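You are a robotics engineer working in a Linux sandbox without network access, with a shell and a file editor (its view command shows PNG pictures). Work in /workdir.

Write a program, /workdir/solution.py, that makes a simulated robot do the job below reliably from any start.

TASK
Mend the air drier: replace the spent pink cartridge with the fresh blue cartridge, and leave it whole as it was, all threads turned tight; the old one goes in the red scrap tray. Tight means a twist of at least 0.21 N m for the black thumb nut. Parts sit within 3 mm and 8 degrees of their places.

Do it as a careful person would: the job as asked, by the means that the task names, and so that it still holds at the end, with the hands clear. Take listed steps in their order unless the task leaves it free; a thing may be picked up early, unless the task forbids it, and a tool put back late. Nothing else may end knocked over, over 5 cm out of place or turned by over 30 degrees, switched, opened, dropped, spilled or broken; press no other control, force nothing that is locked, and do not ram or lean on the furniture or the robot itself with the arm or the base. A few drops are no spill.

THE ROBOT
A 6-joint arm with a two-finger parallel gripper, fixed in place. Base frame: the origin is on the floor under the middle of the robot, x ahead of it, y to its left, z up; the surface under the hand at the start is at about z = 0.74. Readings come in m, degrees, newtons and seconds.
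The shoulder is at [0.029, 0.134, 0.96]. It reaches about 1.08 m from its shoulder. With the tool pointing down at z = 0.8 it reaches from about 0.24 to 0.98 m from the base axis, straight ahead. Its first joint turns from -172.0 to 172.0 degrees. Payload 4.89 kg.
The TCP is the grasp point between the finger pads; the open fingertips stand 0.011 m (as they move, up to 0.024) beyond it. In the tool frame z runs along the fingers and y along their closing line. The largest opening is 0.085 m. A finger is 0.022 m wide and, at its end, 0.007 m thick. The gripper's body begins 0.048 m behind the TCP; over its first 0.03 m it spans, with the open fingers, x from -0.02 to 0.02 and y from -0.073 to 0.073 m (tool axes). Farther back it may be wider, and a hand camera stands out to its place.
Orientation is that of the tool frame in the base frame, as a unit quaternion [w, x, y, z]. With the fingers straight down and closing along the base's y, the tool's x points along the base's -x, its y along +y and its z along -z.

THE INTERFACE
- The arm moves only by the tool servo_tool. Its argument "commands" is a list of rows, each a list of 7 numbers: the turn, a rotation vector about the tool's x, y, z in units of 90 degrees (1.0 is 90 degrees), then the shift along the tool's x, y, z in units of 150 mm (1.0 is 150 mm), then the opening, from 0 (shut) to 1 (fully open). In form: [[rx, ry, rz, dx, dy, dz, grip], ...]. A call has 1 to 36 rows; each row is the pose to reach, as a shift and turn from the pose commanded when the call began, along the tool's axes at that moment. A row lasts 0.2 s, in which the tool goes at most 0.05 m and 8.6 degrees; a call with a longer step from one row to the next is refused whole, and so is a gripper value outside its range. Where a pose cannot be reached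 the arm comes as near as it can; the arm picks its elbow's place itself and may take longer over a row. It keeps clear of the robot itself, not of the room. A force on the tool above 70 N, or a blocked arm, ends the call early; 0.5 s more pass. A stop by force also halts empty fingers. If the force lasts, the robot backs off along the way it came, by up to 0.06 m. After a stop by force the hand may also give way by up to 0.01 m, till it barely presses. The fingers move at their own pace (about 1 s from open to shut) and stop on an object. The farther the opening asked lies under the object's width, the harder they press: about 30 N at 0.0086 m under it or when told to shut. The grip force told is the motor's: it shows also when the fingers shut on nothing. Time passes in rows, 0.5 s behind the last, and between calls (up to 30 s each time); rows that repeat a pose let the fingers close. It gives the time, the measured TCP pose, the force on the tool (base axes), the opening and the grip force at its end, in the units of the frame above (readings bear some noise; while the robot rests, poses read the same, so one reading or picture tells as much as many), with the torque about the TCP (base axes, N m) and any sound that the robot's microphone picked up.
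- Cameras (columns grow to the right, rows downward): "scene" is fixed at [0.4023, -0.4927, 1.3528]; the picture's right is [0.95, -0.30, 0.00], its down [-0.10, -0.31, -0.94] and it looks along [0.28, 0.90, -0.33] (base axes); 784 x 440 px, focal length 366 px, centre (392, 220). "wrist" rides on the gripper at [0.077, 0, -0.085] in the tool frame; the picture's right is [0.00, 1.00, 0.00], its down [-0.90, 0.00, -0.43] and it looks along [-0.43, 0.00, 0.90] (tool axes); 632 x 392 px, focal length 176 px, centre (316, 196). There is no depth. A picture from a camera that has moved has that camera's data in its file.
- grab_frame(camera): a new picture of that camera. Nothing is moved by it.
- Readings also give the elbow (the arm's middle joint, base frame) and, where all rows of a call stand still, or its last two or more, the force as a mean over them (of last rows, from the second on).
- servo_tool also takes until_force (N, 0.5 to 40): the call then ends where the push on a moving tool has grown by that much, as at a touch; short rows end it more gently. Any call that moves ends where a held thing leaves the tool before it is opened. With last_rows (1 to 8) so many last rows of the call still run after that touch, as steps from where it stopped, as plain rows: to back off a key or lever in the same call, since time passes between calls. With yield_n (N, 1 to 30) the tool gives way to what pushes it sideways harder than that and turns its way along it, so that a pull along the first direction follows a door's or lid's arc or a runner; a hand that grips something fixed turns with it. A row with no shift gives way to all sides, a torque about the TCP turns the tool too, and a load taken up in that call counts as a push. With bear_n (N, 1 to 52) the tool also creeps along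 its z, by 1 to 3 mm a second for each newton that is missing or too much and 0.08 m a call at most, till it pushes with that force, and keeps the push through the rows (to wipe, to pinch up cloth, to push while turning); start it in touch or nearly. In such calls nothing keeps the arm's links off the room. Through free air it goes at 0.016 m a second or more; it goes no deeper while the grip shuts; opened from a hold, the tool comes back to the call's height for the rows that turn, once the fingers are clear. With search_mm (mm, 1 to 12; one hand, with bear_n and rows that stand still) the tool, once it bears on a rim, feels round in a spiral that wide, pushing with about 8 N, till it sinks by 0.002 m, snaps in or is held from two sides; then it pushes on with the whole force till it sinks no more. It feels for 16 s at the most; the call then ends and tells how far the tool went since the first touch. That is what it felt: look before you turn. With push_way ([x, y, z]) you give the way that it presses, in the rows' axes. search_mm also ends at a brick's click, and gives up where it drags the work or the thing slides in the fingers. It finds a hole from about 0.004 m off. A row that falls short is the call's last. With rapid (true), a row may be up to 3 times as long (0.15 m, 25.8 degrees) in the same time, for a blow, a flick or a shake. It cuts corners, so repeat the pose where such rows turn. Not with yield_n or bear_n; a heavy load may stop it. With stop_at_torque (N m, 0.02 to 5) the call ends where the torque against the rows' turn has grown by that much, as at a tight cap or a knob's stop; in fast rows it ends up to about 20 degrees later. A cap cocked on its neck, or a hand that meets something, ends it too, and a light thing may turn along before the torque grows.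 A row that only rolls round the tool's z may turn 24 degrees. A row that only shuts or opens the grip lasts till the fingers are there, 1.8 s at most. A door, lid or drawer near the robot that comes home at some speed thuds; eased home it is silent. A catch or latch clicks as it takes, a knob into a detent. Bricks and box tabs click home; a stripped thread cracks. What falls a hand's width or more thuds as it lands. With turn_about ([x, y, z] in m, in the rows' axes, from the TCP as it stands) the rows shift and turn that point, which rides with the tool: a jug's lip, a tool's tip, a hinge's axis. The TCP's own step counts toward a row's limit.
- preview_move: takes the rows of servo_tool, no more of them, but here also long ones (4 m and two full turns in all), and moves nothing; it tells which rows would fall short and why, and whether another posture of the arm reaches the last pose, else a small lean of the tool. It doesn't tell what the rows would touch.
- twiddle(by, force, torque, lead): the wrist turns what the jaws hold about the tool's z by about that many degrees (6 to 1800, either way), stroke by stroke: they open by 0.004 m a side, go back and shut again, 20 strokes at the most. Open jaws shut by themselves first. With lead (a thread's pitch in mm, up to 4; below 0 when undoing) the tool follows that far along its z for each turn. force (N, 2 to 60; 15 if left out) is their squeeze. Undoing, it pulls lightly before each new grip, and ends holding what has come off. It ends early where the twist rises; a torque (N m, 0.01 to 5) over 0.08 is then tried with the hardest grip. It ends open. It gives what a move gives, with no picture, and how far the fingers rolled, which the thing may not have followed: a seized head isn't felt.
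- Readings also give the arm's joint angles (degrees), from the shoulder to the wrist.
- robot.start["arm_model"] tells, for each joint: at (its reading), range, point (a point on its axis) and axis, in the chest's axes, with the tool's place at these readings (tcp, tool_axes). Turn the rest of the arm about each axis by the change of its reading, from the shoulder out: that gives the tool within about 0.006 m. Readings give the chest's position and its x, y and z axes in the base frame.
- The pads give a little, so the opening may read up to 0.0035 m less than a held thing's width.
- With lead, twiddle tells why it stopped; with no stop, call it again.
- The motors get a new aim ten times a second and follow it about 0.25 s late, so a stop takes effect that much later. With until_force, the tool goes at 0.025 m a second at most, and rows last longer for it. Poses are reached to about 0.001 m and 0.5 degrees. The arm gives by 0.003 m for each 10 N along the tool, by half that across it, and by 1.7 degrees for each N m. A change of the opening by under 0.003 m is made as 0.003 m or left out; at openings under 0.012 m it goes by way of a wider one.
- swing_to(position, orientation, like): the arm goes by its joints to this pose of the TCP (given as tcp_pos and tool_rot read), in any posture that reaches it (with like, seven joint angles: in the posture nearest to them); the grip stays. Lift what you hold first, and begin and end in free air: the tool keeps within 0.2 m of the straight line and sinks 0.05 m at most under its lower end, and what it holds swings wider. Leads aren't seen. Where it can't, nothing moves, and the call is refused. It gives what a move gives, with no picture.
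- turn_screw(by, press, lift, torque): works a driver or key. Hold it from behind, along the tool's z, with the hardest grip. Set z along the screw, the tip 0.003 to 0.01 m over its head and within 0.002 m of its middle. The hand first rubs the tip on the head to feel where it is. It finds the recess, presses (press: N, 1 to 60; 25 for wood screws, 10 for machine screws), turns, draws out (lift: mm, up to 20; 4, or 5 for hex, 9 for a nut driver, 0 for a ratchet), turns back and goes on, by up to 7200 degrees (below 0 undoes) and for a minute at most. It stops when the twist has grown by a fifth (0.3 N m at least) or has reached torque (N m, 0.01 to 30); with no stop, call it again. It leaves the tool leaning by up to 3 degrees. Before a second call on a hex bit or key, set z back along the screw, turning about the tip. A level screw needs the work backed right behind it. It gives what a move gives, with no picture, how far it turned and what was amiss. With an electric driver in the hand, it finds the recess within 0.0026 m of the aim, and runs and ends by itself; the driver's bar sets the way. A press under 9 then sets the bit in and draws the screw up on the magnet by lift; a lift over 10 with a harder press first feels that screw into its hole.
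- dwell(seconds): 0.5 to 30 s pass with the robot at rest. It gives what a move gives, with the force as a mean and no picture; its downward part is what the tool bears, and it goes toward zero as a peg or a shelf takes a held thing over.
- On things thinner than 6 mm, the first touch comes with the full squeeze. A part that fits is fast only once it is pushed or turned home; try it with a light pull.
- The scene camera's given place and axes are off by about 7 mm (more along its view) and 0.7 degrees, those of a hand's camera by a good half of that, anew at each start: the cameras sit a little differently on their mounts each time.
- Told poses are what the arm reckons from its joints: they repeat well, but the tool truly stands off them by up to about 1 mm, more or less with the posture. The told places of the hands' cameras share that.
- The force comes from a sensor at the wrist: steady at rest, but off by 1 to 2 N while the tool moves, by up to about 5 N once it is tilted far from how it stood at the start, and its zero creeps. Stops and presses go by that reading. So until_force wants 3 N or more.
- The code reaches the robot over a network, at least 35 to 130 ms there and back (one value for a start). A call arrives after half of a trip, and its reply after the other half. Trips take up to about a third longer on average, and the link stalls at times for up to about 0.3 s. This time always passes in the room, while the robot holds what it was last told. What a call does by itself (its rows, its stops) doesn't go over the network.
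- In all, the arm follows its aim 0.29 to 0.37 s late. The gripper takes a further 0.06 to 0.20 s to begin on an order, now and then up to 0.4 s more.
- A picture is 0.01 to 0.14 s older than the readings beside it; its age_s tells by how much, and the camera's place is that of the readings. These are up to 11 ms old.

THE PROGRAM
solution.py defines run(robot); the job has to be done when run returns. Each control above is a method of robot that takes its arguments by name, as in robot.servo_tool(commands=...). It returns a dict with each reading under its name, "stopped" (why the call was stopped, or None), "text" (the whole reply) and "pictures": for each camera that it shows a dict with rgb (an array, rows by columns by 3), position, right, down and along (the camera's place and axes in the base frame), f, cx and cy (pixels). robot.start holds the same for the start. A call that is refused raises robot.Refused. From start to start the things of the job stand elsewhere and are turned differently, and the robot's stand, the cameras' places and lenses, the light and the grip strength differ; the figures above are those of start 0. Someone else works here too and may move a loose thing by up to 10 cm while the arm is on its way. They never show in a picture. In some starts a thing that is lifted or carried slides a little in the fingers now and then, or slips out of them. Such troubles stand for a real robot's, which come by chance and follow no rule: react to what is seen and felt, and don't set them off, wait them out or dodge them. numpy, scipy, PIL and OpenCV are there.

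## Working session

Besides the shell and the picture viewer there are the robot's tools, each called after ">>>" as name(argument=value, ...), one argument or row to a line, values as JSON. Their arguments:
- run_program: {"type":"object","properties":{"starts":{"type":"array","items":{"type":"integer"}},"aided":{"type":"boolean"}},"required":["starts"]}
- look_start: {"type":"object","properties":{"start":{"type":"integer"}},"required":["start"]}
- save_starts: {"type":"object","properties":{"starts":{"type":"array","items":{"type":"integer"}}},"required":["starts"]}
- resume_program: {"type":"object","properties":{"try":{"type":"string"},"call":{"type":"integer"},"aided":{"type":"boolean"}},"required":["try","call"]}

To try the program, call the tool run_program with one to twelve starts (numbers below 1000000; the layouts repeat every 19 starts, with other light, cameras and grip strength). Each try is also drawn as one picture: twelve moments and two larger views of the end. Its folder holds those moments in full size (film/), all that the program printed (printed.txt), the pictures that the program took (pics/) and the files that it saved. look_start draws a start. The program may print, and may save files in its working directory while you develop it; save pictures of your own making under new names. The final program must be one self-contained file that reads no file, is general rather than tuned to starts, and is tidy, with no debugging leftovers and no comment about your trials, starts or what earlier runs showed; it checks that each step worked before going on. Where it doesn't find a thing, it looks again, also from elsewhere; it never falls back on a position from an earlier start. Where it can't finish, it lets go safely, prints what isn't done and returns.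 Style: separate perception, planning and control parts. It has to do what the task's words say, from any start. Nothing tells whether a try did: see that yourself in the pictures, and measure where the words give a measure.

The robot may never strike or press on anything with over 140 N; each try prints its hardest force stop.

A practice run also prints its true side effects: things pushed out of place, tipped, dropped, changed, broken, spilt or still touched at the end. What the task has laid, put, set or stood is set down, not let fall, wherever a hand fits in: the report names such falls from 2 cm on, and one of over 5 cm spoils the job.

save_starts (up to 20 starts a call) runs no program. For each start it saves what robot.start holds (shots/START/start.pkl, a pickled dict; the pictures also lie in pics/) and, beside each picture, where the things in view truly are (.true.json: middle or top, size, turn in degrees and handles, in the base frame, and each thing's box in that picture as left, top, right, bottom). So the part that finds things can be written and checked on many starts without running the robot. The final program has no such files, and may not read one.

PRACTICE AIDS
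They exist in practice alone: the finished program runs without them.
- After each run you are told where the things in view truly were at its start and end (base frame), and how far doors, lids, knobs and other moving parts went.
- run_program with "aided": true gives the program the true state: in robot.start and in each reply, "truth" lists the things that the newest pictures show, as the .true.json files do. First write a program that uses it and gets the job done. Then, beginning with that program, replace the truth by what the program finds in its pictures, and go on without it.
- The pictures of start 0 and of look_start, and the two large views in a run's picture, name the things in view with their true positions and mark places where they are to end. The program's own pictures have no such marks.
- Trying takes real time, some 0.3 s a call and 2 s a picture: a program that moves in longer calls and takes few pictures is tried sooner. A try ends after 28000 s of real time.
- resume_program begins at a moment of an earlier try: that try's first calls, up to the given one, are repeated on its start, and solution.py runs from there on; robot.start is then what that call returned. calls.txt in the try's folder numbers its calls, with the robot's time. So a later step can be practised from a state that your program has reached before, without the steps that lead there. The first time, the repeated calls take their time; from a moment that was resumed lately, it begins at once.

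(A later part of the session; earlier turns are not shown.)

```bash
cd /workdir && ls && wc -l src/*.py && cat build.sh exp.sh && cat src/d_plan.py
```

```text
base.py
build.sh
cal0.py
calerr.py
core.py
dev.txt
drops.py
ed.py
exp
exp.sh
falls.py
held.py
lg.py
losses.py
mont.py
offs.py
pics
pv.py
runs
sh.py
shots
solution.py
src
start0
t1.py
t10.py
t11.py
t12.py
t2.py
t3.py
t4.py
t5.py
t6.py
t7.py
t8.py
t9.py
v1
  173 src/a_head.py
  251 src/b_percept.py
   69 src/c_percept2.py
  128 src/c_percept3.py
  381 src/d_plan.py
  558 src/e_control.py
   61 src/z_dev.py
 1621 total
#!/bin/bash
cd /workdir
cat src/[a-y]_*.py > core.py
if [ "$1" = final ]; then cp core.py solution.py; else cat core.py src/z_dev.py > solution.py; fi
python3 -c "import solution"
#!/bin/bash
# usage: exp.sh file.py  -> solution.py = core + dev + experiment
cd /workdir
cat src/[a-y]_*.py > core.py
cat core.py src/z_dev.py "$1" > solution.py
python3 -c "import solution"
# ----------------------------------------------------------------------------------------------
# Planning
# ----------------------------------------------------------------------------------------------

@dataclass(frozen=True)
class Pose:
    """A tool pose. With no tilt the tool points down and the camera stands behind it, seen along yaw;
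    a tilt swings the fingers forward, about their closing line."""
    place: np.ndarray
    yaw: float
    tilt: float = 0.0
    roll: float = 0.0

    @classmethod
    def from_reading(cls, reading):
        w, x, y, z = reading["tool_rot"]
        turn = Rotation.from_quat([x, y, z, w]) * Rotation.from_euler("y", 180, degrees=True)
        yaw, pitch, roll = turn.as_euler("ZYX", degrees=True)
        unwound = reading["joint angles"][0] - reading["joint angles"][-1]
        return cls(np.array(reading["tcp_pos"], float), unwound + wrap(yaw - unwound), -pitch, roll)

    @property
    def angles(self):
        return np.array([self.yaw, self.tilt, self.roll])

    @cached_property
    def axes(self):
        return Rotation.from_euler("ZYX", self.angles * [1, -1, 1], degrees=True).as_matrix() * [-1, 1, -1]

    def locate(self, points):
        """Points of the tool frame, in the base frame."""
        return self.place + points @ self.axes.T

    def distance(self, other):
        return np.linalg.norm(other.place - self.place)

    def shifted(self, shift):
        return replace(self, place=self.place + shift)

    def at_height(self, z):
        return replace(self, place=at_height(self.place, z))

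    def toward(self, other, share):
        return Pose(self.place + share * (other.place - self.place),
                    *(self.angles + share * (other.angles - self.angles)))

    def steps_to(self, other, stride):
        """Evenly spaced poses up to the other one."""
        count = max(1, int(np.ceil(self.distance(other) / stride)),
                    int(np.ceil(np.linalg.norm(other.angles - self.angles) / 8)))
        return [self.toward(other, k / count) for k in range(1, count + 1)]


@dataclass(frozen=True)
class Grasp:
    """How a part sits in the hand: its top in the tool frame, and the tilt at which it is upright."""
    part: Part
    top: np.ndarray
    tilt: float

    @classmethod
    def of(cls, part, lie, tool):
        """The grasp on a part that the fingers have centred between them."""
        x, _, z = lie.axis @ tool.axes
        return cls(part, (lie.top - tool.place) @ tool.axes * [1, 0, 1], np.degrees(np.arctan2(-x, -z)))

    @property
    def axis(self):
        return -np.array([np.sin(np.radians(self.tilt)), 0, np.cos(np.radians(self.tilt))])

    def lie(self, tool):
        return Lie(tool.locate(self.top), tool.axes @ self.axis)

    def foot(self, tool):
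        return self.lie(tool).at_depth(self.part.height)

    def clears_palm(self):
        nearest = self.top - self.axis * np.clip((self.top - PALM_PLACE) @ self.axis, 0, self.part.height)
        return np.linalg.norm(nearest - PALM_PLACE) > self.part.radius + 0.02

    def tool_for(self, point, yaw, lean=0.0):
        """The tool pose that rests the part on this point, upright or leaning along yaw."""
        tool = Pose(np.zeros(3), yaw, self.tilt - lean)
        return tool.shifted(Lie.resting(self.part, point, lean, yaw).top - self.lie(tool).top)

    def spheres(self):
        """Spheres (x, y, z, radius) in the tool frame that cover the part, with room for it to slide."""
        part, rim = self.part, min(0.008, self.part.height / 2)
        across, length = np.cross(self.axis, [0, 1, 0]), part.height + part.headroom - CLEARANCE
        return [(*(self.top - down * self.axis + x * across + [0, y, 0]), rim)
                for down in np.linspace(rim, length - rim, int(length / 0.03) + 2)
                for x, y, _ in heading(np.arange(0.0, 360, 45)) * (part.radius - rim)]


class Reach:
    """Which poses the arm reaches in its present posture, from the link lengths of its model."""

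    def __init__(self, start):
        model = start["arm_model"]
        point, axis = np.array(model["point"]), np.array(model["axis"])
        across = np.eye(3) - np.outer(axis[1], axis[1])
        self.origin = np.array(start["chest position"]) + at_height(point[0], point[1][2])
        self.length = sum(np.linalg.norm(across @ (point[a] - point[b])) for a, b in ((3, 1), (4, 3)))
        self.side = (point[6] - point[0]) @ axis[1]
        self.link = abs((point[6] - point[5]) @ axis[5])
        self.hand = abs((np.array(model["tcp"]) - point[5]) @ axis[6])

    def azimuth(self, point):
        """The first joint's angle with the wrist over this point: the yaw at which the last joint is at rest."""
        x, y = (point - self.origin)[:2]
        return np.degrees(np.arctan2(y, x) - np.arcsin(min(1.0, self.side / np.hypot(x, y))))

    def wrist(self, pose):
        """The middles of the wrist's two housings, and the end of the forearm."""
        outer = pose.place - self.hand * pose.axes[:, 2]
        normal = heading(self.azimuth(outer) + 90)
        inner = outer - self.link * unit(np.cross(pose.axes[:, 2], normal))
        return np.array([outer, inner, inner - self.side * normal])

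    def allows(self, pose):
        outer, inner, forearm = self.wrist(pose)
        azimuth, link = self.azimuth(outer), unit(outer - inner)
        last = np.degrees(np.arctan2(-pose.axes[:, 1] @ link, pose.axes[:, 1] @ np.cross(link, pose.axes[:, 2])))
        last = pose.yaw - azimuth + wrap(last - pose.yaw + azimuth)
        return (np.linalg.norm(forearm - self.origin) < self.length - 0.005 and apart(outer, self.origin) > 0.33
                and abs(last) < 168 and abs(azimuth) < 165)

    def nearest(self, pose):
        """The pose, moved toward the middle of the arm's range as far as is needed to reach it."""
        out = at_height(pose.place - self.origin, 0)
        step = 0.005 * unit(out) * np.sign(0.6 - np.linalg.norm(out))
        return next((moved for moved in (pose.shifted(k * step) for k in range(80)) if self.allows(moved)), pose)


def finger_spheres(opening, grasp=None):
    """Spheres in the tool frame that cover the fingers and what they hold."""
    half, tip, spheres = opening / 2, fingertip_reach(opening), grasp.spheres() if grasp else []
    for side in (-1, 1):
        spheres += [(x, side * (half + 0.004), z, 0.004) for x in (-0.008, 0.008) for z in (tip - 0.004, tip - 0.018)]
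        spheres += [(0, side * (half + 0.013), tip - 0.04, 0.016), (0, side * (half / 2 + 0.031), -0.06, 0.022)]
    return np.array(spheres)


def hand_spheres(opening, grasp=None):
    """Spheres in the tool frame that cover the whole hand, its camera and what it holds."""
    return np.array([*finger_spheres(opening, grasp), (0, 0, -0.11, 0.045), (0, 0, -0.16, 0.045), (0, 0, -0.075, 0.03),
                     (0.085, 0, -0.098, 0.026), (0.055, 0, -0.112, 0.02), (-0.05, 0, -0.115, 0.028)])


class Scene:
    """What stands on the bench, and how the hand gets about among it."""

    def __init__(self, reach, drier):
        self.reach = reach
        self.drier = drier
        self.bench = drier[2]
        self.stack = {part: self.seated(part) for part in OLD_STACK}
        self.loose = {}     # how the parts off the rod lie
        self.missing = {}   # where the foot of each lost part was last
        self.block = self.tray = self.leaflet = self.grid = self.room = self.inland = None

    def seated(self, part):
        return Lie.standing(part, self.drier + UP * part.seat)

    def forget(self, part):
        self.stack.pop(part, None)
        self.loose.pop(part, None)

    def is_off(self, part):
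        return part not in self.stack

    def is_home(self, part):
        return part in self.stack and abs(self.stack[part].top[2] - self.seated(part).top[2]) < 0.002

    def in_tray(self, part):
        if part not in self.loose or self.tray is None:
            return False
        ends = self.loose[part].at_depth(np.array([0, part.height]))
        lowest = self.loose[part].top[2] - part.rise(self.loose[part].lean)
        return beyond(ends - self.tray[0], self.tray[1], TRAY_SIZE).max() < 0 and lowest < self.bench + 0.012

    def stands(self, part):
        """Whether the part stands upright on the bare bench."""
        lie = self.loose[part]
        return lie.lean < 15 and abs(lie.top[2] - part.height - self.bench) < 0.008 and not self.in_tray(part)

    def is_possible(self, part, lie):
        """Whether the part can lie so: not in the bench, not in the drier, not a drawing on the leaflet."""
        middle = lie.at_depth(part.height / 2)
        if self.leaflet is not None:
            foot, lean = self.leaflet
            if beyond(middle - foot - heading(lean) * LEAFLET_SIZE[0] / 2, lean, LEAFLET_SIZE) < -0.011:
                return False
        if middle[2] < self.bench + BLOCK_TOP and beyond(middle - self.drier, self.block, BLOCK_SIZE) < 0.003:
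            return False
        return apart(middle, self.drier) > 0.02 and lie.top[2] - part.rise(lie.lean) > self.bench - 0.008

    def shows_another(self, eye, point, part):
        """Whether the top of some other thing lies on the line from the eye through this point."""
        tops = [lie.top for other, lie in (self.stack | self.loose).items() if other is not part]
        offsets = np.array([*tops, self.drier + UP * SPENT.seat]) - eye
        return np.linalg.norm(np.cross(offsets, unit(point - eye)), axis=1).min() < 0.015

    def obstacles(self, without=()):
        """Upright cylinders (x, y, radius, top) that cover the things, save those named."""
        along, across = heading(np.array([self.block, self.block + 90]))
        length, width = BLOCK_SIZE / 2 - 0.008
        posts = [(self.drier + x * along + y * across, 0.01, self.bench + BLOCK_TOP)
                 for x in np.linspace(-length, length, 9) for y in np.linspace(-width, width, 7)]
        posts += [(self.drier + x * along, 0.006, self.bench + 0.02) for x in np.linspace(-PORT_REACH, PORT_REACH, 15)]
        if "stack" not in without:
            posts += [(self.drier, 0.004, self.bench + ROD_TOP), (self.drier, 0.021, self.bench + SPENT.seat)]
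            posts += [(self.drier, part.radius, lie.top[2]) for part, lie in self.stack.items()]
        for part, lie in self.loose.items():
            if part not in without:
                posts += [(point, part.radius, point[2] + part.radius * apart(lie.axis, UP))
                          for point in lie.at_depth(np.linspace(0, part.height, 5))]
        if self.tray is not None:
            middle, angle = self.tray
            sides = heading(np.array([angle, angle + 90])) * TRAY_SIZE[:, None] / 2
            for share in np.linspace(-1, 1, 13):
                posts += [(middle + share * a + sign * b, 0.006, self.bench + TRAY_RIM)
                          for a, b in (sides, sides[::-1]) for sign in (-1, 1)]
        if self.leaflet is not None:
            foot, lean = self.leaflet
            posts += [(foot + along * heading(lean + 90) + depth * heading(lean), 0.012, self.bench + LEAFLET_SLOPE * depth)
                      for along in np.linspace(-0.5, 0.5, 22) * LEAFLET_SIZE[1] for depth in np.arange(0.01, 0.15, 0.02)]
        return np.array([(place[0], place[1], radius, top) for place, radius, top in posts])

    def gap(self, pose, spheres, obstacles):
        """The least gap between the obstacles and the hand and wrist; -1 out of reach or in the bench."""
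        centres = np.vstack([pose.locate(spheres[:, :3]), self.reach.wrist(pose)])[:, None]
        radii = np.append(spheres[:, 3], [WRIST_RADIUS] * 3)[:, None]
        if (centres[..., 2] - radii).min() < self.bench - 0.005 or not self.reach.allows(pose):
            return -1.0
        beside = np.maximum(apart(centres, obstacles) - obstacles[:, 2], 0)
        above = np.maximum(centres[..., 2] - obstacles[:, 3], 0)
        return float((np.hypot(beside, above) - radii).min())

    def route(self, start, goal, spheres, levels):
        """A path that keeps clear of everything, and as near as it can to the levels given for its two ends."""
        obstacles, line = self.obstacles(), [start, *start.steps_to(goal, 0.02)]
        ends = [(end.place, self.gap(end, spheres, obstacles)) for end in (start, goal)]
        if ends[1][1] == -1:
            raise Setback("the hand cannot get there")

        def clear_height(pose, level):
            wanted = min(CLEARANCE, *(max(gap, 0.0) + apart(pose.place, place) / 2 for place, gap in ends)) - 0.002
            options = []
            for z in np.arange(level, max(level, self.bench + 0.36) + 0.001, 0.005):
                options.append((self.gap(self.reach.nearest(pose.at_height(z)), spheres, obstacles), z))
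                if options[-1][0] >= wanted:
                    return z
            if max(options)[0] < 0.004:
                raise Setback("there is no clear way for the hand")
            return max(options)[1]

        heights = [clear_height(pose, level) for pose, level in zip(line, np.linspace(*levels, len(line)))]
        heights = ndimage.maximum_filter1d(heights, 5)
        corners = [start, *(pose.at_height(z) for pose, z in zip(line, heights)), goal]
        path = [pose for a, b in pairwise(corners) if a.distance(b) > 0.002 or any(a.angles != b.angles)
                for pose in a.steps_to(b, 0.025)]
        return [self.reach.nearest(pose) for pose in (*path, goal, goal)]

    def clearest(self, options, spheres, without=()):
        """Of (effort, poses) options, the poses that best combine little effort with room for the hand, if any."""
        obstacles, best = self.obstacles(without), (np.inf, None)
        for effort, poses in sorted(options, key=lambda option: option[0]):
            if effort >= best[0]:
                break
            gap = min(self.gap(pose, spheres, obstacles) for pose in poses)
            if gap > 0.002:
                best = min(best, (effort + 1200 * max(0.0, CLEARANCE - gap), poses), key=lambda option: option[0])
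        return best[1]

    def yaws(self, point, liked=None):
        """Yaws for the tool at this point, each with its effort: the turn from the liked one, or from rest."""
        rest = self.reach.azimuth(point)
        liked = rest if liked is None else liked
        return [(abs(turn) / 15, liked + turn) for turn in range(-330, 331, 15) if abs(liked + turn - rest) < 166]

    def upright_grip(self, part, lie, lift, turn):
        """A pose to grip a standing part in, turned about so far from the wrist's rest, and the same lifted."""
        over_rod = self.drier + UP * (ROD_TOP + part.headroom + part.height - part.depth + 0.003)
        tilts = [tilt for tilt in (range(-30, 31, 10) if part.depth > 0 else [0])
                 if any(self.reach.allows(Pose(over_rod, yaw, tilt)) for _, yaw in self.yaws(over_rod))]
        grips = [(effort + abs(tilt) / 2.5, Pose(lie.top - UP * part.depth, yaw, tilt))
                 for effort, yaw in self.yaws(lie.top, self.reach.azimuth(lie.top) + turn) for tilt in tilts]
        options = [(effort, [pose, pose.shifted(UP * lift)]) for effort, pose in grips]
        return self.clearest(options, hand_spheres(part.opening), ["stack" if part in self.stack else part])

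    def grips_round(self, part):
        """Poses, each with its effort, in which the fingers would close across the axis of a fallen part."""
        lie, tip = self.loose[part], fingertip_reach(2 * part.radius)
        wide = sum(length for radius, length, _ in part.pieces if radius == part.radius)
        waist, floor = min(0.025, wide / 2), max(self.bench, lie.top[2] - part.rise(lie.lean))
        yaws = self.yaws(lie.top)
        if 10 < lie.lean < 170:
            azimuth, rest = azimuth_of(lie.axis), self.reach.azimuth(lie.top)
            yaws = [(abs(turn) / 15, rest + turn) for turn in wrap(azimuth - rest + np.array([0, 180]))]
        depths = np.unique(np.linspace(waist, wide - waist, 4).round(4))
        for (effort, yaw), tilt, depth in product(yaws, range(-60, 61, 5), depths):
            pose = Pose(lie.at_depth(depth), yaw, tilt)
            pose = pose.shifted(pose.axes[:, 2] * (FINGER_WIDTH / 2 - tip))
            corners = pose.locate(np.array([[-FINGER_WIDTH / 2, 0, tip], [FINGER_WIDTH / 2, 0, tip]]))
            pose = pose.shifted(UP * max(0.0, floor + 0.002 - corners[:, 2].min()))
            if Grasp.of(part, lie, pose).clears_palm():
                yield effort + 100 * depth + tilt ** 2 / 200, pose

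    def rescue_grip(self, part):
        """A pose to grip a fallen part in, the same lifted, and the least lean at which it can then be set down;
        None if the part is hemmed in."""
        grips, spheres = list(self.grips_round(part)), hand_spheres(part.opening)
        for lean in (0, -90, 90):
            options = []
            for effort, pose in grips:
                rest = Grasp.of(part, self.loose[part], pose).tool_for(np.zeros(3), 0.0, lean)
                if abs(rest.tilt) < 76 and (rest.locate(spheres[:, :3])[:, 2] - spheres[:, 3]).min() > -0.001:
                    options.append((effort + rest.tilt ** 2 / 200, [pose, pose.shifted(UP * 0.07)]))
            if poses := self.clearest(options, spheres, without=[part]):
                return *poses, lean
        return None

    def drag_stroke(self, part):
        """Poses for the fingertips: over a hemmed-in part, on its back, and where they have drawn it away."""
        lie, obstacles = self.loose[part], self.obstacles([part])
        spine = lie.at_depth(np.linspace(0, part.height, 5))
        back = spine[2] + UP * (part.radius if 30 < lie.lean < 150 else part.height / 2)
        options = []
        for (effort, yaw), tilt, sign in product(self.yaws(back), (0, 20, 40), (-1, 1)):
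            way, onto = 0.04 * sign * heading(yaw), Pose(back, yaw, tilt)
            edge = [FINGER_WIDTH / 2 * np.sign(tilt), 0, fingertip_reach(FEELER_OPENING)]
            onto = onto.shifted(-onto.axes @ edge - 0.1 * way)
            room = min(0.04, (apart((spine + way / 2)[:, None], obstacles) - obstacles[:, 2]).min())
            effort += tilt / 5 + 3000 * (max(apart(back + way / 2, self.reach.origin), EASY_REACH) - room)
            options.append((effort, [onto.shifted(UP * 0.03), onto, onto.shifted(way)]))
        if poses := self.clearest(options, hand_spheres(FEELER_OPENING), without=[part]):
            return poses
        raise Impasse(f"the hand cannot get at the fallen {part.name}")

    def resting_yaw(self, grasp, point, liked, lean=0.0, rise=0.06, without=()):
        """A yaw at which the hand has room to lower the held part onto this point and to let go."""
        options = [(effort, [grasp.tool_for(point + UP * z, yaw, lean) for z in (0, rise / 2, rise)])
                   for effort, yaw in self.yaws(point, liked)]
        if poses := self.clearest(options, hand_spheres(grasp.part.opening), without):
            return poses[0].yaw
        raise Setback(f"the hand has no room to put the {grasp.part.name} there")

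    def lookouts(self, point, height):
        """Clear poses, this high over a point or higher, from which the camera sees it from three sides."""
        obstacles, spheres, poses = self.obstacles(), hand_spheres(MAX_OPENING), []
        rest, turns = self.reach.azimuth(point), np.array([-100, 0, 100])
        if 0.02 < apart(point, self.drier) < 0.09:
            turns = np.sort(wrap(azimuth_of(self.drier - point) - rest + 0.7 * turns)).clip(-160, 160)
        for yaw in rest + turns:
            ray = UP - 0.45 * heading(yaw)
            options = (self.reach.nearest(Pose(point + 0.04 * heading(yaw) + z * ray, yaw))
                       for z in np.arange(height, 0.4, 0.03))
            poses += islice((pose for pose in options if self.gap(pose, spheres, obstacles) > 0.01), 1)
        return poses

    def parking_place(self, part):
        """A free place on the bench near the drier, with room round it for the hand."""
        room = self.room.copy()
        spacing = np.full(room.shape, 0.15)
        for other, lie in self.loose.items():
            if other is not part:
                for end in lie.at_depth(np.array([0, other.height])):
                    spacing = np.minimum(spacing, apart(self.grid, end))
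        if self.tray is not None:
            room = np.minimum(room, apart(self.grid, self.tray[0]) - 0.1)
        away = apart(self.grid, self.drier)
        stretch = apart(self.grid, self.reach.origin)
        cost = away + 4 * (0.15 - spacing) + 4 * np.maximum(0.14 - away, 0) + 4 * np.maximum(0.085 - room, 0)
        cost += 0.6 * np.maximum(0.22 - self.inland, 0)
        cost[(room < part.radius + 0.02) | (spacing < 0.08) | (stretch > EASY_REACH) | (stretch < 0.4)] = np.inf
        if not np.isfinite(cost.min()):
            raise Setback(f"there is no room on the bench for the {part.name}")
        return self.grid[np.unravel_index(np.argmin(cost), cost.shape)].copy()
```

```bash
cd /workdir && cat src/e_control.py
```

```text
# ----------------------------------------------------------------------------------------------
# Control
# ----------------------------------------------------------------------------------------------

class Arm:
    """Moves of the tool to poses in the base frame."""

    def __init__(self, robot):
        self.robot = robot
        self.reading = robot.start
        self.aim = self.pose
        self.opening = min(robot.start["grip_width"], MAX_OPENING)

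    @property
    def pose(self):
        return Pose.from_reading(self.reading)

    @property
    def width(self):
        return self.reading["grip_width"]

    def holds(self, part):
        return -0.008 < self.width - 2 * part.radius < 0.004 and self.reading["finger_force"] > 0.7

    def _row(self, pose):
        turn = Rotation.from_matrix(self.aim.axes.T @ pose.axes).as_rotvec(degrees=True) / 90
        shift = self.aim.axes.T @ (pose.place - self.aim.place) / 0.15
        return [float(value) for value in (*turn, *shift, self.opening / MAX_OPENING)]

    def follow(self, poses, **options):
        """Go through the poses; true if nothing stopped the tool."""
        poses = [step for a, b in pairwise([self.aim, *poses]) for step in a.steps_to(b, 0.045)]
        for first in range(0, len(poses), 36):
            chunk = poses[first:first + 36]
            self.reading = self.robot.servo_tool(commands=[self._row(pose) for pose in chunk], **options)
            if self.reading["stopped"] or "bear_n" in options:
                self.aim = self.pose
                return False
            fell_short = "out of reach" in self.reading["text"] or self.pose.distance(chunk[-1]) > 0.005
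            self.aim = self.pose if fell_short else chunk[-1]
        if self.pose.distance(self.aim) < 0.002:
            self.aim = self.aim.toward(self.pose, 0.3)
        return True

    def move(self, goal, stride=0.02):
        return self.follow([*self.aim.steps_to(goal, stride), goal])

    def feel(self, goal, force=4.0, stride=0.004):
        """Go slowly toward the goal; true if the tool met something on the way."""
        return not self.follow(self.aim.steps_to(goal, stride), until_force=force)

    def grip(self, opening):
        self.opening = min(opening, MAX_OPENING)
        for _ in range(3):
            if self.follow([self.aim] * 2):
                break

    def search(self, push):
        """Press down on a rim and feel round for the hole; true if the part is in it."""
        way = [float(value) for value in self.aim.axes.T @ -UP]
        self.follow([self.aim] * 3, bear_n=push, search_mm=6, push_way=way)
        return "held from two sides" in (self.reading["stopped"] or "")

    def twiddle(self, **options):
        """Turn what is between the fingers; gives why it stopped, if it did."""
        self.reading = self.robot.twiddle(**options)
        self.aim = self.pose
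        self.opening = 0.0 if self.reading["finger_force"] > 3 else min(self.width, MAX_OPENING)
        return self.reading["stopped"]


class Job:
    """The steps of the repair."""

    def __init__(self, robot):
        self.robot = robot
        self.arm = Arm(robot)
        self.reach = Reach(robot.start)
        self.camera = HandCamera()
        self.scene = None
        self.grasp = None
        self.grip_turn = 0
        self.scrapped = self.tight = False

    # Looking and feeling

    def look(self, hide_fingers=True):
        tool = self.arm.pose
        view = self.camera.view(self.robot.grab_frame(camera="wrist")["pictures"]["wrist"], tool)
        if hide_fingers:
            spheres = finger_spheres(self.arm.width, self.grasp)
            view.hide(tool.locate(spheres[:, :3]), spheres[:, 3])
        return view

    def spot_drier(self):
        """Find the drier; gives the top of its nut and the overview that shows it."""
        def sightings():
            yield [View(picture) for picture in self.robot.start["pictures"].values()]
            for azimuth in (0.0, -50.0, -100.0, 50.0, 100.0):
                self.swing_over(0.75 * heading(azimuth))
                yield [self.look(), View(self.robot.grab_frame(camera="scene")["pictures"]["scene"])]

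        for views in sightings():
            for guess in find_driers(views, NOMINAL_BENCH):
                self.swing_over(guess)
                view = self.look()
                for foot in find_driers([view], NOMINAL_BENCH)[:1]:
                    for top, _ in find_tops(view, NUT, foot, 0.045, NOMINAL_BENCH + DRIER_TOP)[:1]:
                        return top, view
        raise Impasse("the drier cannot be found")

    def overview(self, point):
        """A high pose from which the camera has the bench round this point in view."""
        yaw = self.reach.azimuth(point)
        return self.reach.nearest(Pose(at_height(point, NOMINAL_BENCH + 0.36) - 0.14 * heading(yaw), yaw))

    def swing_over(self, point):
        goal = self.overview(point)
        self.arm.follow([self.reach.nearest(pose) for pose in (*self.arm.aim.steps_to(goal, 0.025), goal)])

    def survey(self):
        """Find the drier, calibrate the camera on its nut and map the bench."""
        self.camera = HandCamera()
        top, overview = self.spot_drier()
        shots = [(overview, self.arm.pose, top)]
        rest = self.reach.azimuth(top)
        for rise, turn, ahead in ((0.095, 0, -0.02), (0.035, 100, 0.077), (0.035, 160, 0), (0.035, -90, 0),
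                                  (0.035, 0, 0)):
            pose = Pose(top + UP * rise + ahead * heading(rest + turn), rest + turn)
            if self.reach.allows(pose):
                self.arm.move(pose)
                view = self.look(hide_fingers=False)
                shots += [(view, self.arm.pose, seen) for seen, _ in find_tops(view, NUT, top, 0.025, top[2])[:1]]
        top = np.median([seen for _, _, seen in shots[-3:]], axis=0)
        self.arm.move(Pose(top + UP * 0.045, rest))
        height = self.feel_top(top[2] - 0.02)
        if height is None:
            raise Setback("the thumb nut is not where it was seen")
        top, fit = self.camera.calibrate(shots, at_height(top, height))
        if np.sum(fit > 0.5) < 4:
            raise Setback("the thumb nut was not seen clearly")
        scene = Scene(self.reach, top - UP * DRIER_TOP)
        views = [view for view, _, _ in shots]
        scene.grid, scene.room, scene.inland = map_bench(overview, scene.drier)
        scene.block = find_block(views[1], scene.drier)
        scene.leaflet = find_leaflet(views, scene.drier)
        scene.tray = next(filter(None, (find_tray(view, scene.drier, 0.5, scene.bench) for view in views)), None)
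        self.scene = scene
        if not any(self.sight(view, FRESH, scene.drier, 0.45) for view in views):
            scene.missing[FRESH] = scene.drier - 0.1 * heading(rest)

    def feel_top(self, lowest):
        """The height of what lies beside the rod under the fingertips; None if nothing does down to the lowest."""
        over, reach = self.arm.aim, fingertip_reach(FEELER_OPENING)
        self.arm.grip(FEELER_OPENING)
        touched = self.arm.feel(over.at_height(lowest + reach), stride=0.003)
        height = self.arm.pose.place[2] - reach
        self.arm.move(over)
        return height if touched else None

    def feel_seat(self, part):
        """Feel whether the part is on the rod, and note how high it sits."""
        scene, seated = self.scene, self.scene.seated(part)
        over = Pose(scene.drier + UP * (ROD_TOP + 0.05), self.reach.azimuth(scene.drier))
        while over.place[2] + 0.01 < self.arm.aim.place[2] and self.reach.allows(over.shifted(UP * 0.01)):
            over = over.shifted(UP * 0.01)
        self.travel(over)
        height = self.feel_top(seated.top[2] - 0.005)
        scene.forget(part)
        if height is not None and height > seated.top[2] - 0.003:
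            scene.stack[part] = Lie(at_height(seated.top, height), UP)
        return part in scene.stack

    def sight(self, view, part, near, within):
        """Note where the part stands, if the view shows it upright and on a level with the point near it."""
        tops = [top for top, _ in find_tops(view, part, near, within, near[2] + part.height)]
        for top in sorted(tops, key=lambda top: apart(top, near) > 0.01):
            if apart(top, near) < 0.01 or not self.scene.shows_another(view.place, top, part):
                top, share = refine_top(view, part, top)
                if share > 0.72:
                    self.scene.loose[part] = Lie(top, UP)
                    return True
        return False

    def refresh(self):
        """Look, and note where the standing parts are now; gives those that were seen."""
        scene, view = self.scene, self.look()
        return [part for part, lie in list(scene.loose.items())
                if scene.stands(part) and self.sight(view, part, at_height(lie.top, scene.bench), 0.13)]

    def study(self, point, height):
        """Views of a point of the bench from several sides."""
        views = []
        for pose in self.scene.lookouts(point, height):
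            with suppress(Setback):
                self.travel(pose)
                views.append(self.look())
        return views

    def sweep(self, first):
        """Sets of high views, with the point that they are aimed at: this one, then others over the bench."""
        along = heading(self.scene.block)
        for middle in (first, *(self.scene.drier + shift * along for shift in (-0.25, 0.25, 0.0))):
            if views := self.study(at_height(middle, self.scene.bench), 0.33):
                yield views, middle

    def candidates(self, views, part, points, spread):
        fits = find_part(views, part, points, spread) if views else []
        return [(lie, score) for lie, score in fits if self.scene.is_possible(part, lie)]

    def recover(self, part):
        """Find a part that has slipped, tipped or been moved."""
        scene, last = self.scene, self.scene.missing[part]
        if apart(last, scene.drier) > 0.06 or not self.feel_seat(part):
            self.arm.grip(MAX_OPENING)
            if (lie := self.search_bench(part, last)) is not None:
                scene.loose[part] = right_way_round(part, lie, last)
        del scene.missing[part]

    def leads(self, part, last):
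        """Lies that the part may have: from high views of the bench, and from views of the drier's block."""
        scene = self.scene
        for count, (views, middle) in enumerate(self.sweep(last)):
            yield from self.candidates(views, part, suspects(views, part, middle, 0.3, scene.bench), 0.024)[:4]
            if count == 0:
                top = scene.drier + UP * BLOCK_TOP
                ring = top + 0.045 * heading(scene.block + np.arange(0, 360, 45))
                yield from self.candidates(self.study(top, 0.18), part, ring, 0.018)[:3]

    def search_bench(self, part, last):
        """How the part lies, from close views of each lead; None if it is not seen."""
        scene, tried = self.scene, []
        for lead, _ in self.leads(part, last):
            middle = lead.at_depth(part.height / 2)
            on_block = middle[2] > scene.bench + BLOCK_TOP and beyond(middle - scene.drier, scene.block, BLOCK_SIZE) < 0
            point = at_height(middle, scene.bench + BLOCK_TOP * on_block)
            if all(np.linalg.norm(point - other) > 0.02 for other in tried):
                tried.append(point)
                close = self.study(point, 0.16 + 1.6 * (middle - point)[2] + 0.02 * (not on_block))
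                for lie, score in self.candidates(close, part, [point], 0.012)[:1]:
                    if score > part.sure:
                        return lie
        return None

    def inspect_grasp(self):
        """Note how the held part sits in the fingers, if it has plainly slid."""
        tool, part = self.arm.pose, self.grasp.part
        lie = self.grasp.lie(tool)
        slide = find_slide(self.look(hide_fingers=False), part, lie)
        if slide > 0.005:
            self.grasp = Grasp.of(part, lie.shifted(-UP * slide), tool)

    # Moving

    def carry(self, plan):
        """Follow the path that the plan gives, making sure of what the fingers hold."""
        for _ in range(3):
            arrived = self.arm.follow(plan())
            self.check_hold()
            if arrived:
                return
            if "left the tool" not in self.arm.reading["stopped"]:
                break
        raise Setback("the arm was stopped on its way")

    def travel(self, goal):
        """Go to the goal: low with a part, so that it cannot fall far, and high with an empty hand."""
        def plan():
            heights = np.array([self.arm.aim.place[2], goal.place[2]])
            levels = [heights.min()] * 2 if self.grasp else np.maximum(heights, self.scene.bench + HOOD.height + 0.04)
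            return self.scene.route(self.arm.aim, goal, hand_spheres(self.arm.width, self.grasp), levels)

        self.carry(plan)

    def lift(self, height):
        goal = self.arm.aim.shifted(UP * height)
        self.carry(lambda: [*self.arm.aim.steps_to(goal, 0.01), goal])

    def lower(self, goal):
        """Lower the held part toward the goal; true if it met something."""
        for _ in range(3):
            touched = self.arm.feel(goal)
            self.check_hold()
            if not touched or "left the tool" not in self.arm.reading["stopped"]:
                break
        return touched

    def check_hold(self):
        if self.grasp is not None and not self.arm.holds(self.grasp.part):
            part = self.grasp.part
            self.scene.missing[part] = self.grasp.foot(self.arm.aim)
            self.release(part)
            raise Setback(f"the {part.name} has left the fingers")

    def take(self, part, pose, lie):
        """From above, close the open fingers on the part; after a miss the next grip comes from another side."""
        blocked = self.arm.feel(pose, force=5.0) and self.arm.pose.distance(pose) > 0.004
        self.scene.forget(part)
        if not blocked:
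            self.arm.grip(part.squeeze)
        if blocked or not self.arm.holds(part):
            self.grip_turn = (self.grip_turn + 120) % 180 - 60
            self.scene.missing[part] = lie.at_depth(part.height)
            self.release(part)
            raise Setback(f"the fingers missed the {part.name}")
        self.grip_turn = 0
        self.grasp = Grasp.of(part, lie, self.arm.aim)

    def release(self, part):
        """Open the fingers and lift them clear of the part."""
        self.arm.grip(part.opening)
        self.grasp = None
        self.lift(part.depth + 0.055)

    def set_down(self, point, lean=0.0):
        """Rest the held part on this point, let go, and see where it is."""
        scene, part = self.scene, self.grasp.part
        yaw = scene.resting_yaw(self.grasp, point, None if lean else self.arm.aim.yaw, lean)
        self.travel(self.grasp.tool_for(point + UP * part.headroom, yaw, lean))
        if not self.lower(self.grasp.tool_for(point - UP * 0.02, yaw, lean)):
            self.lift(0.04)
            raise Setback(f"nothing bears the {part.name} there")
        foot = self.grasp.foot(self.arm.aim)
        self.release(part)
        if lean or not self.sight(self.look(), part, point, 0.03):
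            scene.missing[part] = foot

    def park(self, lean=0.0):
        """Set the held part down on a free place of the bench."""
        self.refresh()
        self.set_down(self.scene.parking_place(self.grasp.part), lean)

    def fetch(self, part):
        """Pick the part up from the bench; false if it first had to be set up in a free place."""
        scene = self.scene
        if part not in scene.loose:
            raise Impasse(f"the {part.name} cannot be found")
        self.refresh()
        self.arm.grip(part.opening + 0.006)
        for _ in range(6):
            lie = scene.loose[part]
            grip = scene.stands(part) and scene.upright_grip(part, lie, part.depth + 0.055, self.grip_turn)
            if not grip:
                self.rescue(part)
                return False
            pose, hover = grip
            self.travel(hover)
            if part not in self.refresh():
                break
            if apart(scene.loose[part].top, lie.top) < 0.003:
                self.take(part, pose.shifted(scene.loose[part].top - lie.top), scene.loose[part])
                self.lift(part.headroom)
                return True
        scene.missing[part] = scene.loose.pop(part).at_depth(part.height)
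        raise Setback(f"the {part.name} is not where it was")

    def rescue(self, part):
        """Pick up a part that has fallen, and set it down as nearly upright as the hand can."""
        if not (grip := self.scene.rescue_grip(part)):
            return self.drag(part)
        pose, hover, lean = grip
        self.arm.grip(part.opening)
        self.travel(hover)
        self.take(part, pose, self.scene.loose[part])
        self.lift(part.headroom + 0.01)
        self.park(lean)

    def drag(self, part):
        """Draw a part away from what hems it in, with the fingertips on its back."""
        over, onto, away = self.scene.drag_stroke(part)
        way = away.place - onto.place
        self.arm.grip(FEELER_OPENING)
        self.travel(over)
        self.scene.missing[part] = self.scene.loose.pop(part).at_depth(part.height) + way / 2
        if self.arm.feel(onto.shifted(-UP * 0.006), force=3.0):
            self.arm.move(self.arm.aim.shifted(-UP * 0.0015))
            self.arm.feel(self.arm.aim.shifted(way), force=15.0)
        self.lift(0.05)

    # Steps

    def straddle_nut(self):
        """Bring the open fingers to the sides of the nut on the rod."""
        pose = Pose(self.scene.stack[NUT].top - UP * NUT.depth, self.reach.azimuth(self.scene.drier))
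        self.travel(pose.shifted(UP * 0.035))
        self.arm.grip(NUT.opening)
        if self.arm.feel(pose):
            self.release(NUT)
            raise Setback("the fingers do not get round the thumb nut")

    def unscrew(self):
        self.straddle_nut()
        self.tight = False
        for _ in range(5):
            if self.arm.twiddle(by=-1800, force=20, lead=-THREAD_PITCH_MM) or self.arm.holds(NUT):
                break
        self.scene.forget(NUT)
        self.grasp = Grasp(NUT, np.array([0, 0, -NUT.depth]), 0.0)
        self.check_hold()
        self.lift(NUT.headroom)

    def tighten(self):
        self.straddle_nut()
        lowest = self.scene.seated(NUT).top[2] - NUT.depth - 0.002
        for _ in range(6):
            stop = self.arm.twiddle(by=1800, force=15, lead=THREAD_PITCH_MM, torque=TIGHT_TORQUE)
            if stop or self.arm.pose.place[2] < lowest:
                break
        self.release(NUT)
        if not self.feel_seat(NUT):
            self.scene.missing[NUT] = self.scene.drier
        elif self.scene.is_home(NUT):
            self.tight = "rose to the torque" in (stop or "")
        else:
            self.unscrew()
        if not self.tight:
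            raise Setback("the thumb nut is not tight")

    def take_off(self, part):
        """Grip the topmost part of the stack and draw it off the rod."""
        scene = self.scene
        if part is not list(scene.stack)[-1]:
            raise Impasse(f"the {part.name} is not free to come off")
        if part is NUT:
            return self.unscrew()
        lie = scene.seated(PAD) if part is PAD else scene.stack[part]
        lift = max(0.0, scene.bench + ROD_TOP - lie.at_depth(part.height)[2]) + part.headroom
        if not (grip := scene.upright_grip(part, lie, lift, self.grip_turn)):
            raise Impasse(f"the hand has no room to take the {part.name} off")
        pose = grip[0]
        self.travel(pose.at_height(max(scene.stack[part].top[2], scene.bench + ROD_TOP) + 0.045))
        self.arm.grip(part.opening)
        self.take(part, pose, lie)
        self.lift(lift)

    def scrap(self):
        """Stand the spent cartridge in the tray; one that has merely fallen into it is set down anew."""
        scene, self.scrapped = self.scene, False
        if scene.tray is None:
            self.search_tray()
        if SPENT in scene.stack:
            self.take_off(SPENT)
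        elif not self.fetch(SPENT):
            return
        for _ in range(6):
            floor = scene.tray[0] + UP * TRAY_FLOOR
            yaw = scene.resting_yaw(self.grasp, floor, self.arm.aim.yaw)
            over = floor + UP * (TRAY_RIM - TRAY_FLOOR + SPENT.headroom) + 0.03 * heading(yaw)
            self.travel(self.reach.nearest(self.grasp.tool_for(over, yaw)))
            scene.tray = find_tray(self.look(), floor, 0.15, scene.bench)
            if scene.tray is None:
                raise Setback("the tray is not where it was")
            if apart(scene.tray[0], floor) < 0.01:
                self.set_down(scene.tray[0] + UP * TRAY_FLOOR)
                self.scrapped = True
                return

    def is_scrapped(self):
        return self.scrapped and self.scene.in_tray(SPENT)

    def search_tray(self):
        scene = self.scene
        found = (find_tray(view, middle, 0.4, scene.bench) for views, middle in self.sweep(scene.drier) for view in views)
        scene.tray = next(filter(None, found), None)
        if scene.tray is None:
            raise Impasse("the scrap tray cannot be found")

    def slide_on(self):
        """Bring the held part over the rod, lower it as far as it goes and let go."""
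        scene, part = self.scene, self.grasp.part
        rest = scene.drier + UP * (ROD_TOP - NUT_ENTRY if part is NUT else part.seat)
        over = scene.drier + UP * (ROD_TOP + part.headroom)
        yaw = scene.resting_yaw(self.grasp, rest, self.arm.aim.yaw, rise=over[2] - rest[2], without=["stack"])
        hover = self.grasp.tool_for(over, yaw)
        for _ in range(2):
            self.travel(hover)
            self.inspect_grasp()
            if self.thread(rest[2]):
                self.release(part)
                scene.missing[part] = rest
                return
            self.lift(hover.place[2] - self.arm.aim.place[2])
        raise Setback(f"the {part.name} does not go onto the rod")

    def thread(self, rest):
        """Lower the held part till its foot rests at this height, feeling for its hole where it catches."""
        part = self.grasp.part
        for _ in range(4):
            self.lower(self.arm.aim.shifted(UP * (rest - 0.012 - self.grasp.foot(self.arm.aim)[2])))
            caught = self.grasp.foot(self.arm.aim)[2]
            if caught < rest + (NUT_ENTRY / 2 if part is NUT else 0.008):
                return True
            in_hole = self.arm.search(3.0 if part is PAD else 5.0)
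            self.check_hold()
            if caught - self.grasp.foot(self.arm.aim)[2] < 0.0015:
                return in_hole
        return False

    def fit(self, part):
        """Put the part on the rod; one that sits too high comes off again, the nut is screwed down."""
        scene = self.scene
        if not all(map(scene.is_home, NEW_STACK[:NEW_STACK.index(part)])) or SPENT in scene.stack:
            raise Impasse(f"the drier is not ready for the {part.name}")
        if part is NUT and part in scene.stack:
            self.tighten()
        elif part in scene.stack:
            self.take_off(part)
        elif self.fetch(part):
            self.slide_on()

    def is_fitted(self, part):
        return SPENT not in self.scene.stack and self.scene.is_home(part) and (self.tight or part is not NUT)

    def persist(self, step, done):
        """Repeat a step till it is done, in between putting down what is held and finding what is lost."""
        for _ in range(MOST_ROUNDS):
            try:
                if self.grasp is not None:
                    self.park()
                elif self.scene is not None and self.scene.missing:
                    self.recover(next(iter(self.scene.missing)))
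                elif done():
                    return True
                else:
                    step()
            except (Setback, self.robot.Refused) as setback:
                print(f"Setback: {setback}.")
            except Impasse as impasse:
                print(f"Stuck: {impasse}.")
                break
        return False

    def withdraw(self):
        """Put down whatever is still held, right where it is, and take the hand up and away."""
        with suppress(Setback, self.robot.Refused):
            if self.grasp is not None:
                part = self.grasp.part
                self.lower(self.arm.aim.shifted(UP * (self.scene.bench - 0.02 - self.grasp.foot(self.arm.aim)[2])))
                self.release(part)
            self.travel(self.overview(self.scene.drier))

    def mend(self):
        """Do the repair; gives the steps that are not done."""
        if not self.persist(self.survey, lambda: self.scene is not None):
            return ["find and mend the drier"]
        scene = self.scene
        steps = [(f"take the {part.name} off", partial(self.take_off, part), partial(scene.is_off, part))
                 for part in (NUT, HOOD, PAD)]
        steps += [("put the spent cartridge in the tray", self.scrap, self.is_scrapped)]
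        steps += [(f"fit the {part.name}", partial(self.fit, part), partial(self.is_fitted, part)) for part in NEW_STACK]
        undone = [name for name, step, done in steps if not self.persist(step, done)]
        self.withdraw()
        return undone


def run(robot):
    undone = Job(robot).mend()
    print(f"Not done: {'; '.join(undone)}." if undone else "The drier is mended.")
```

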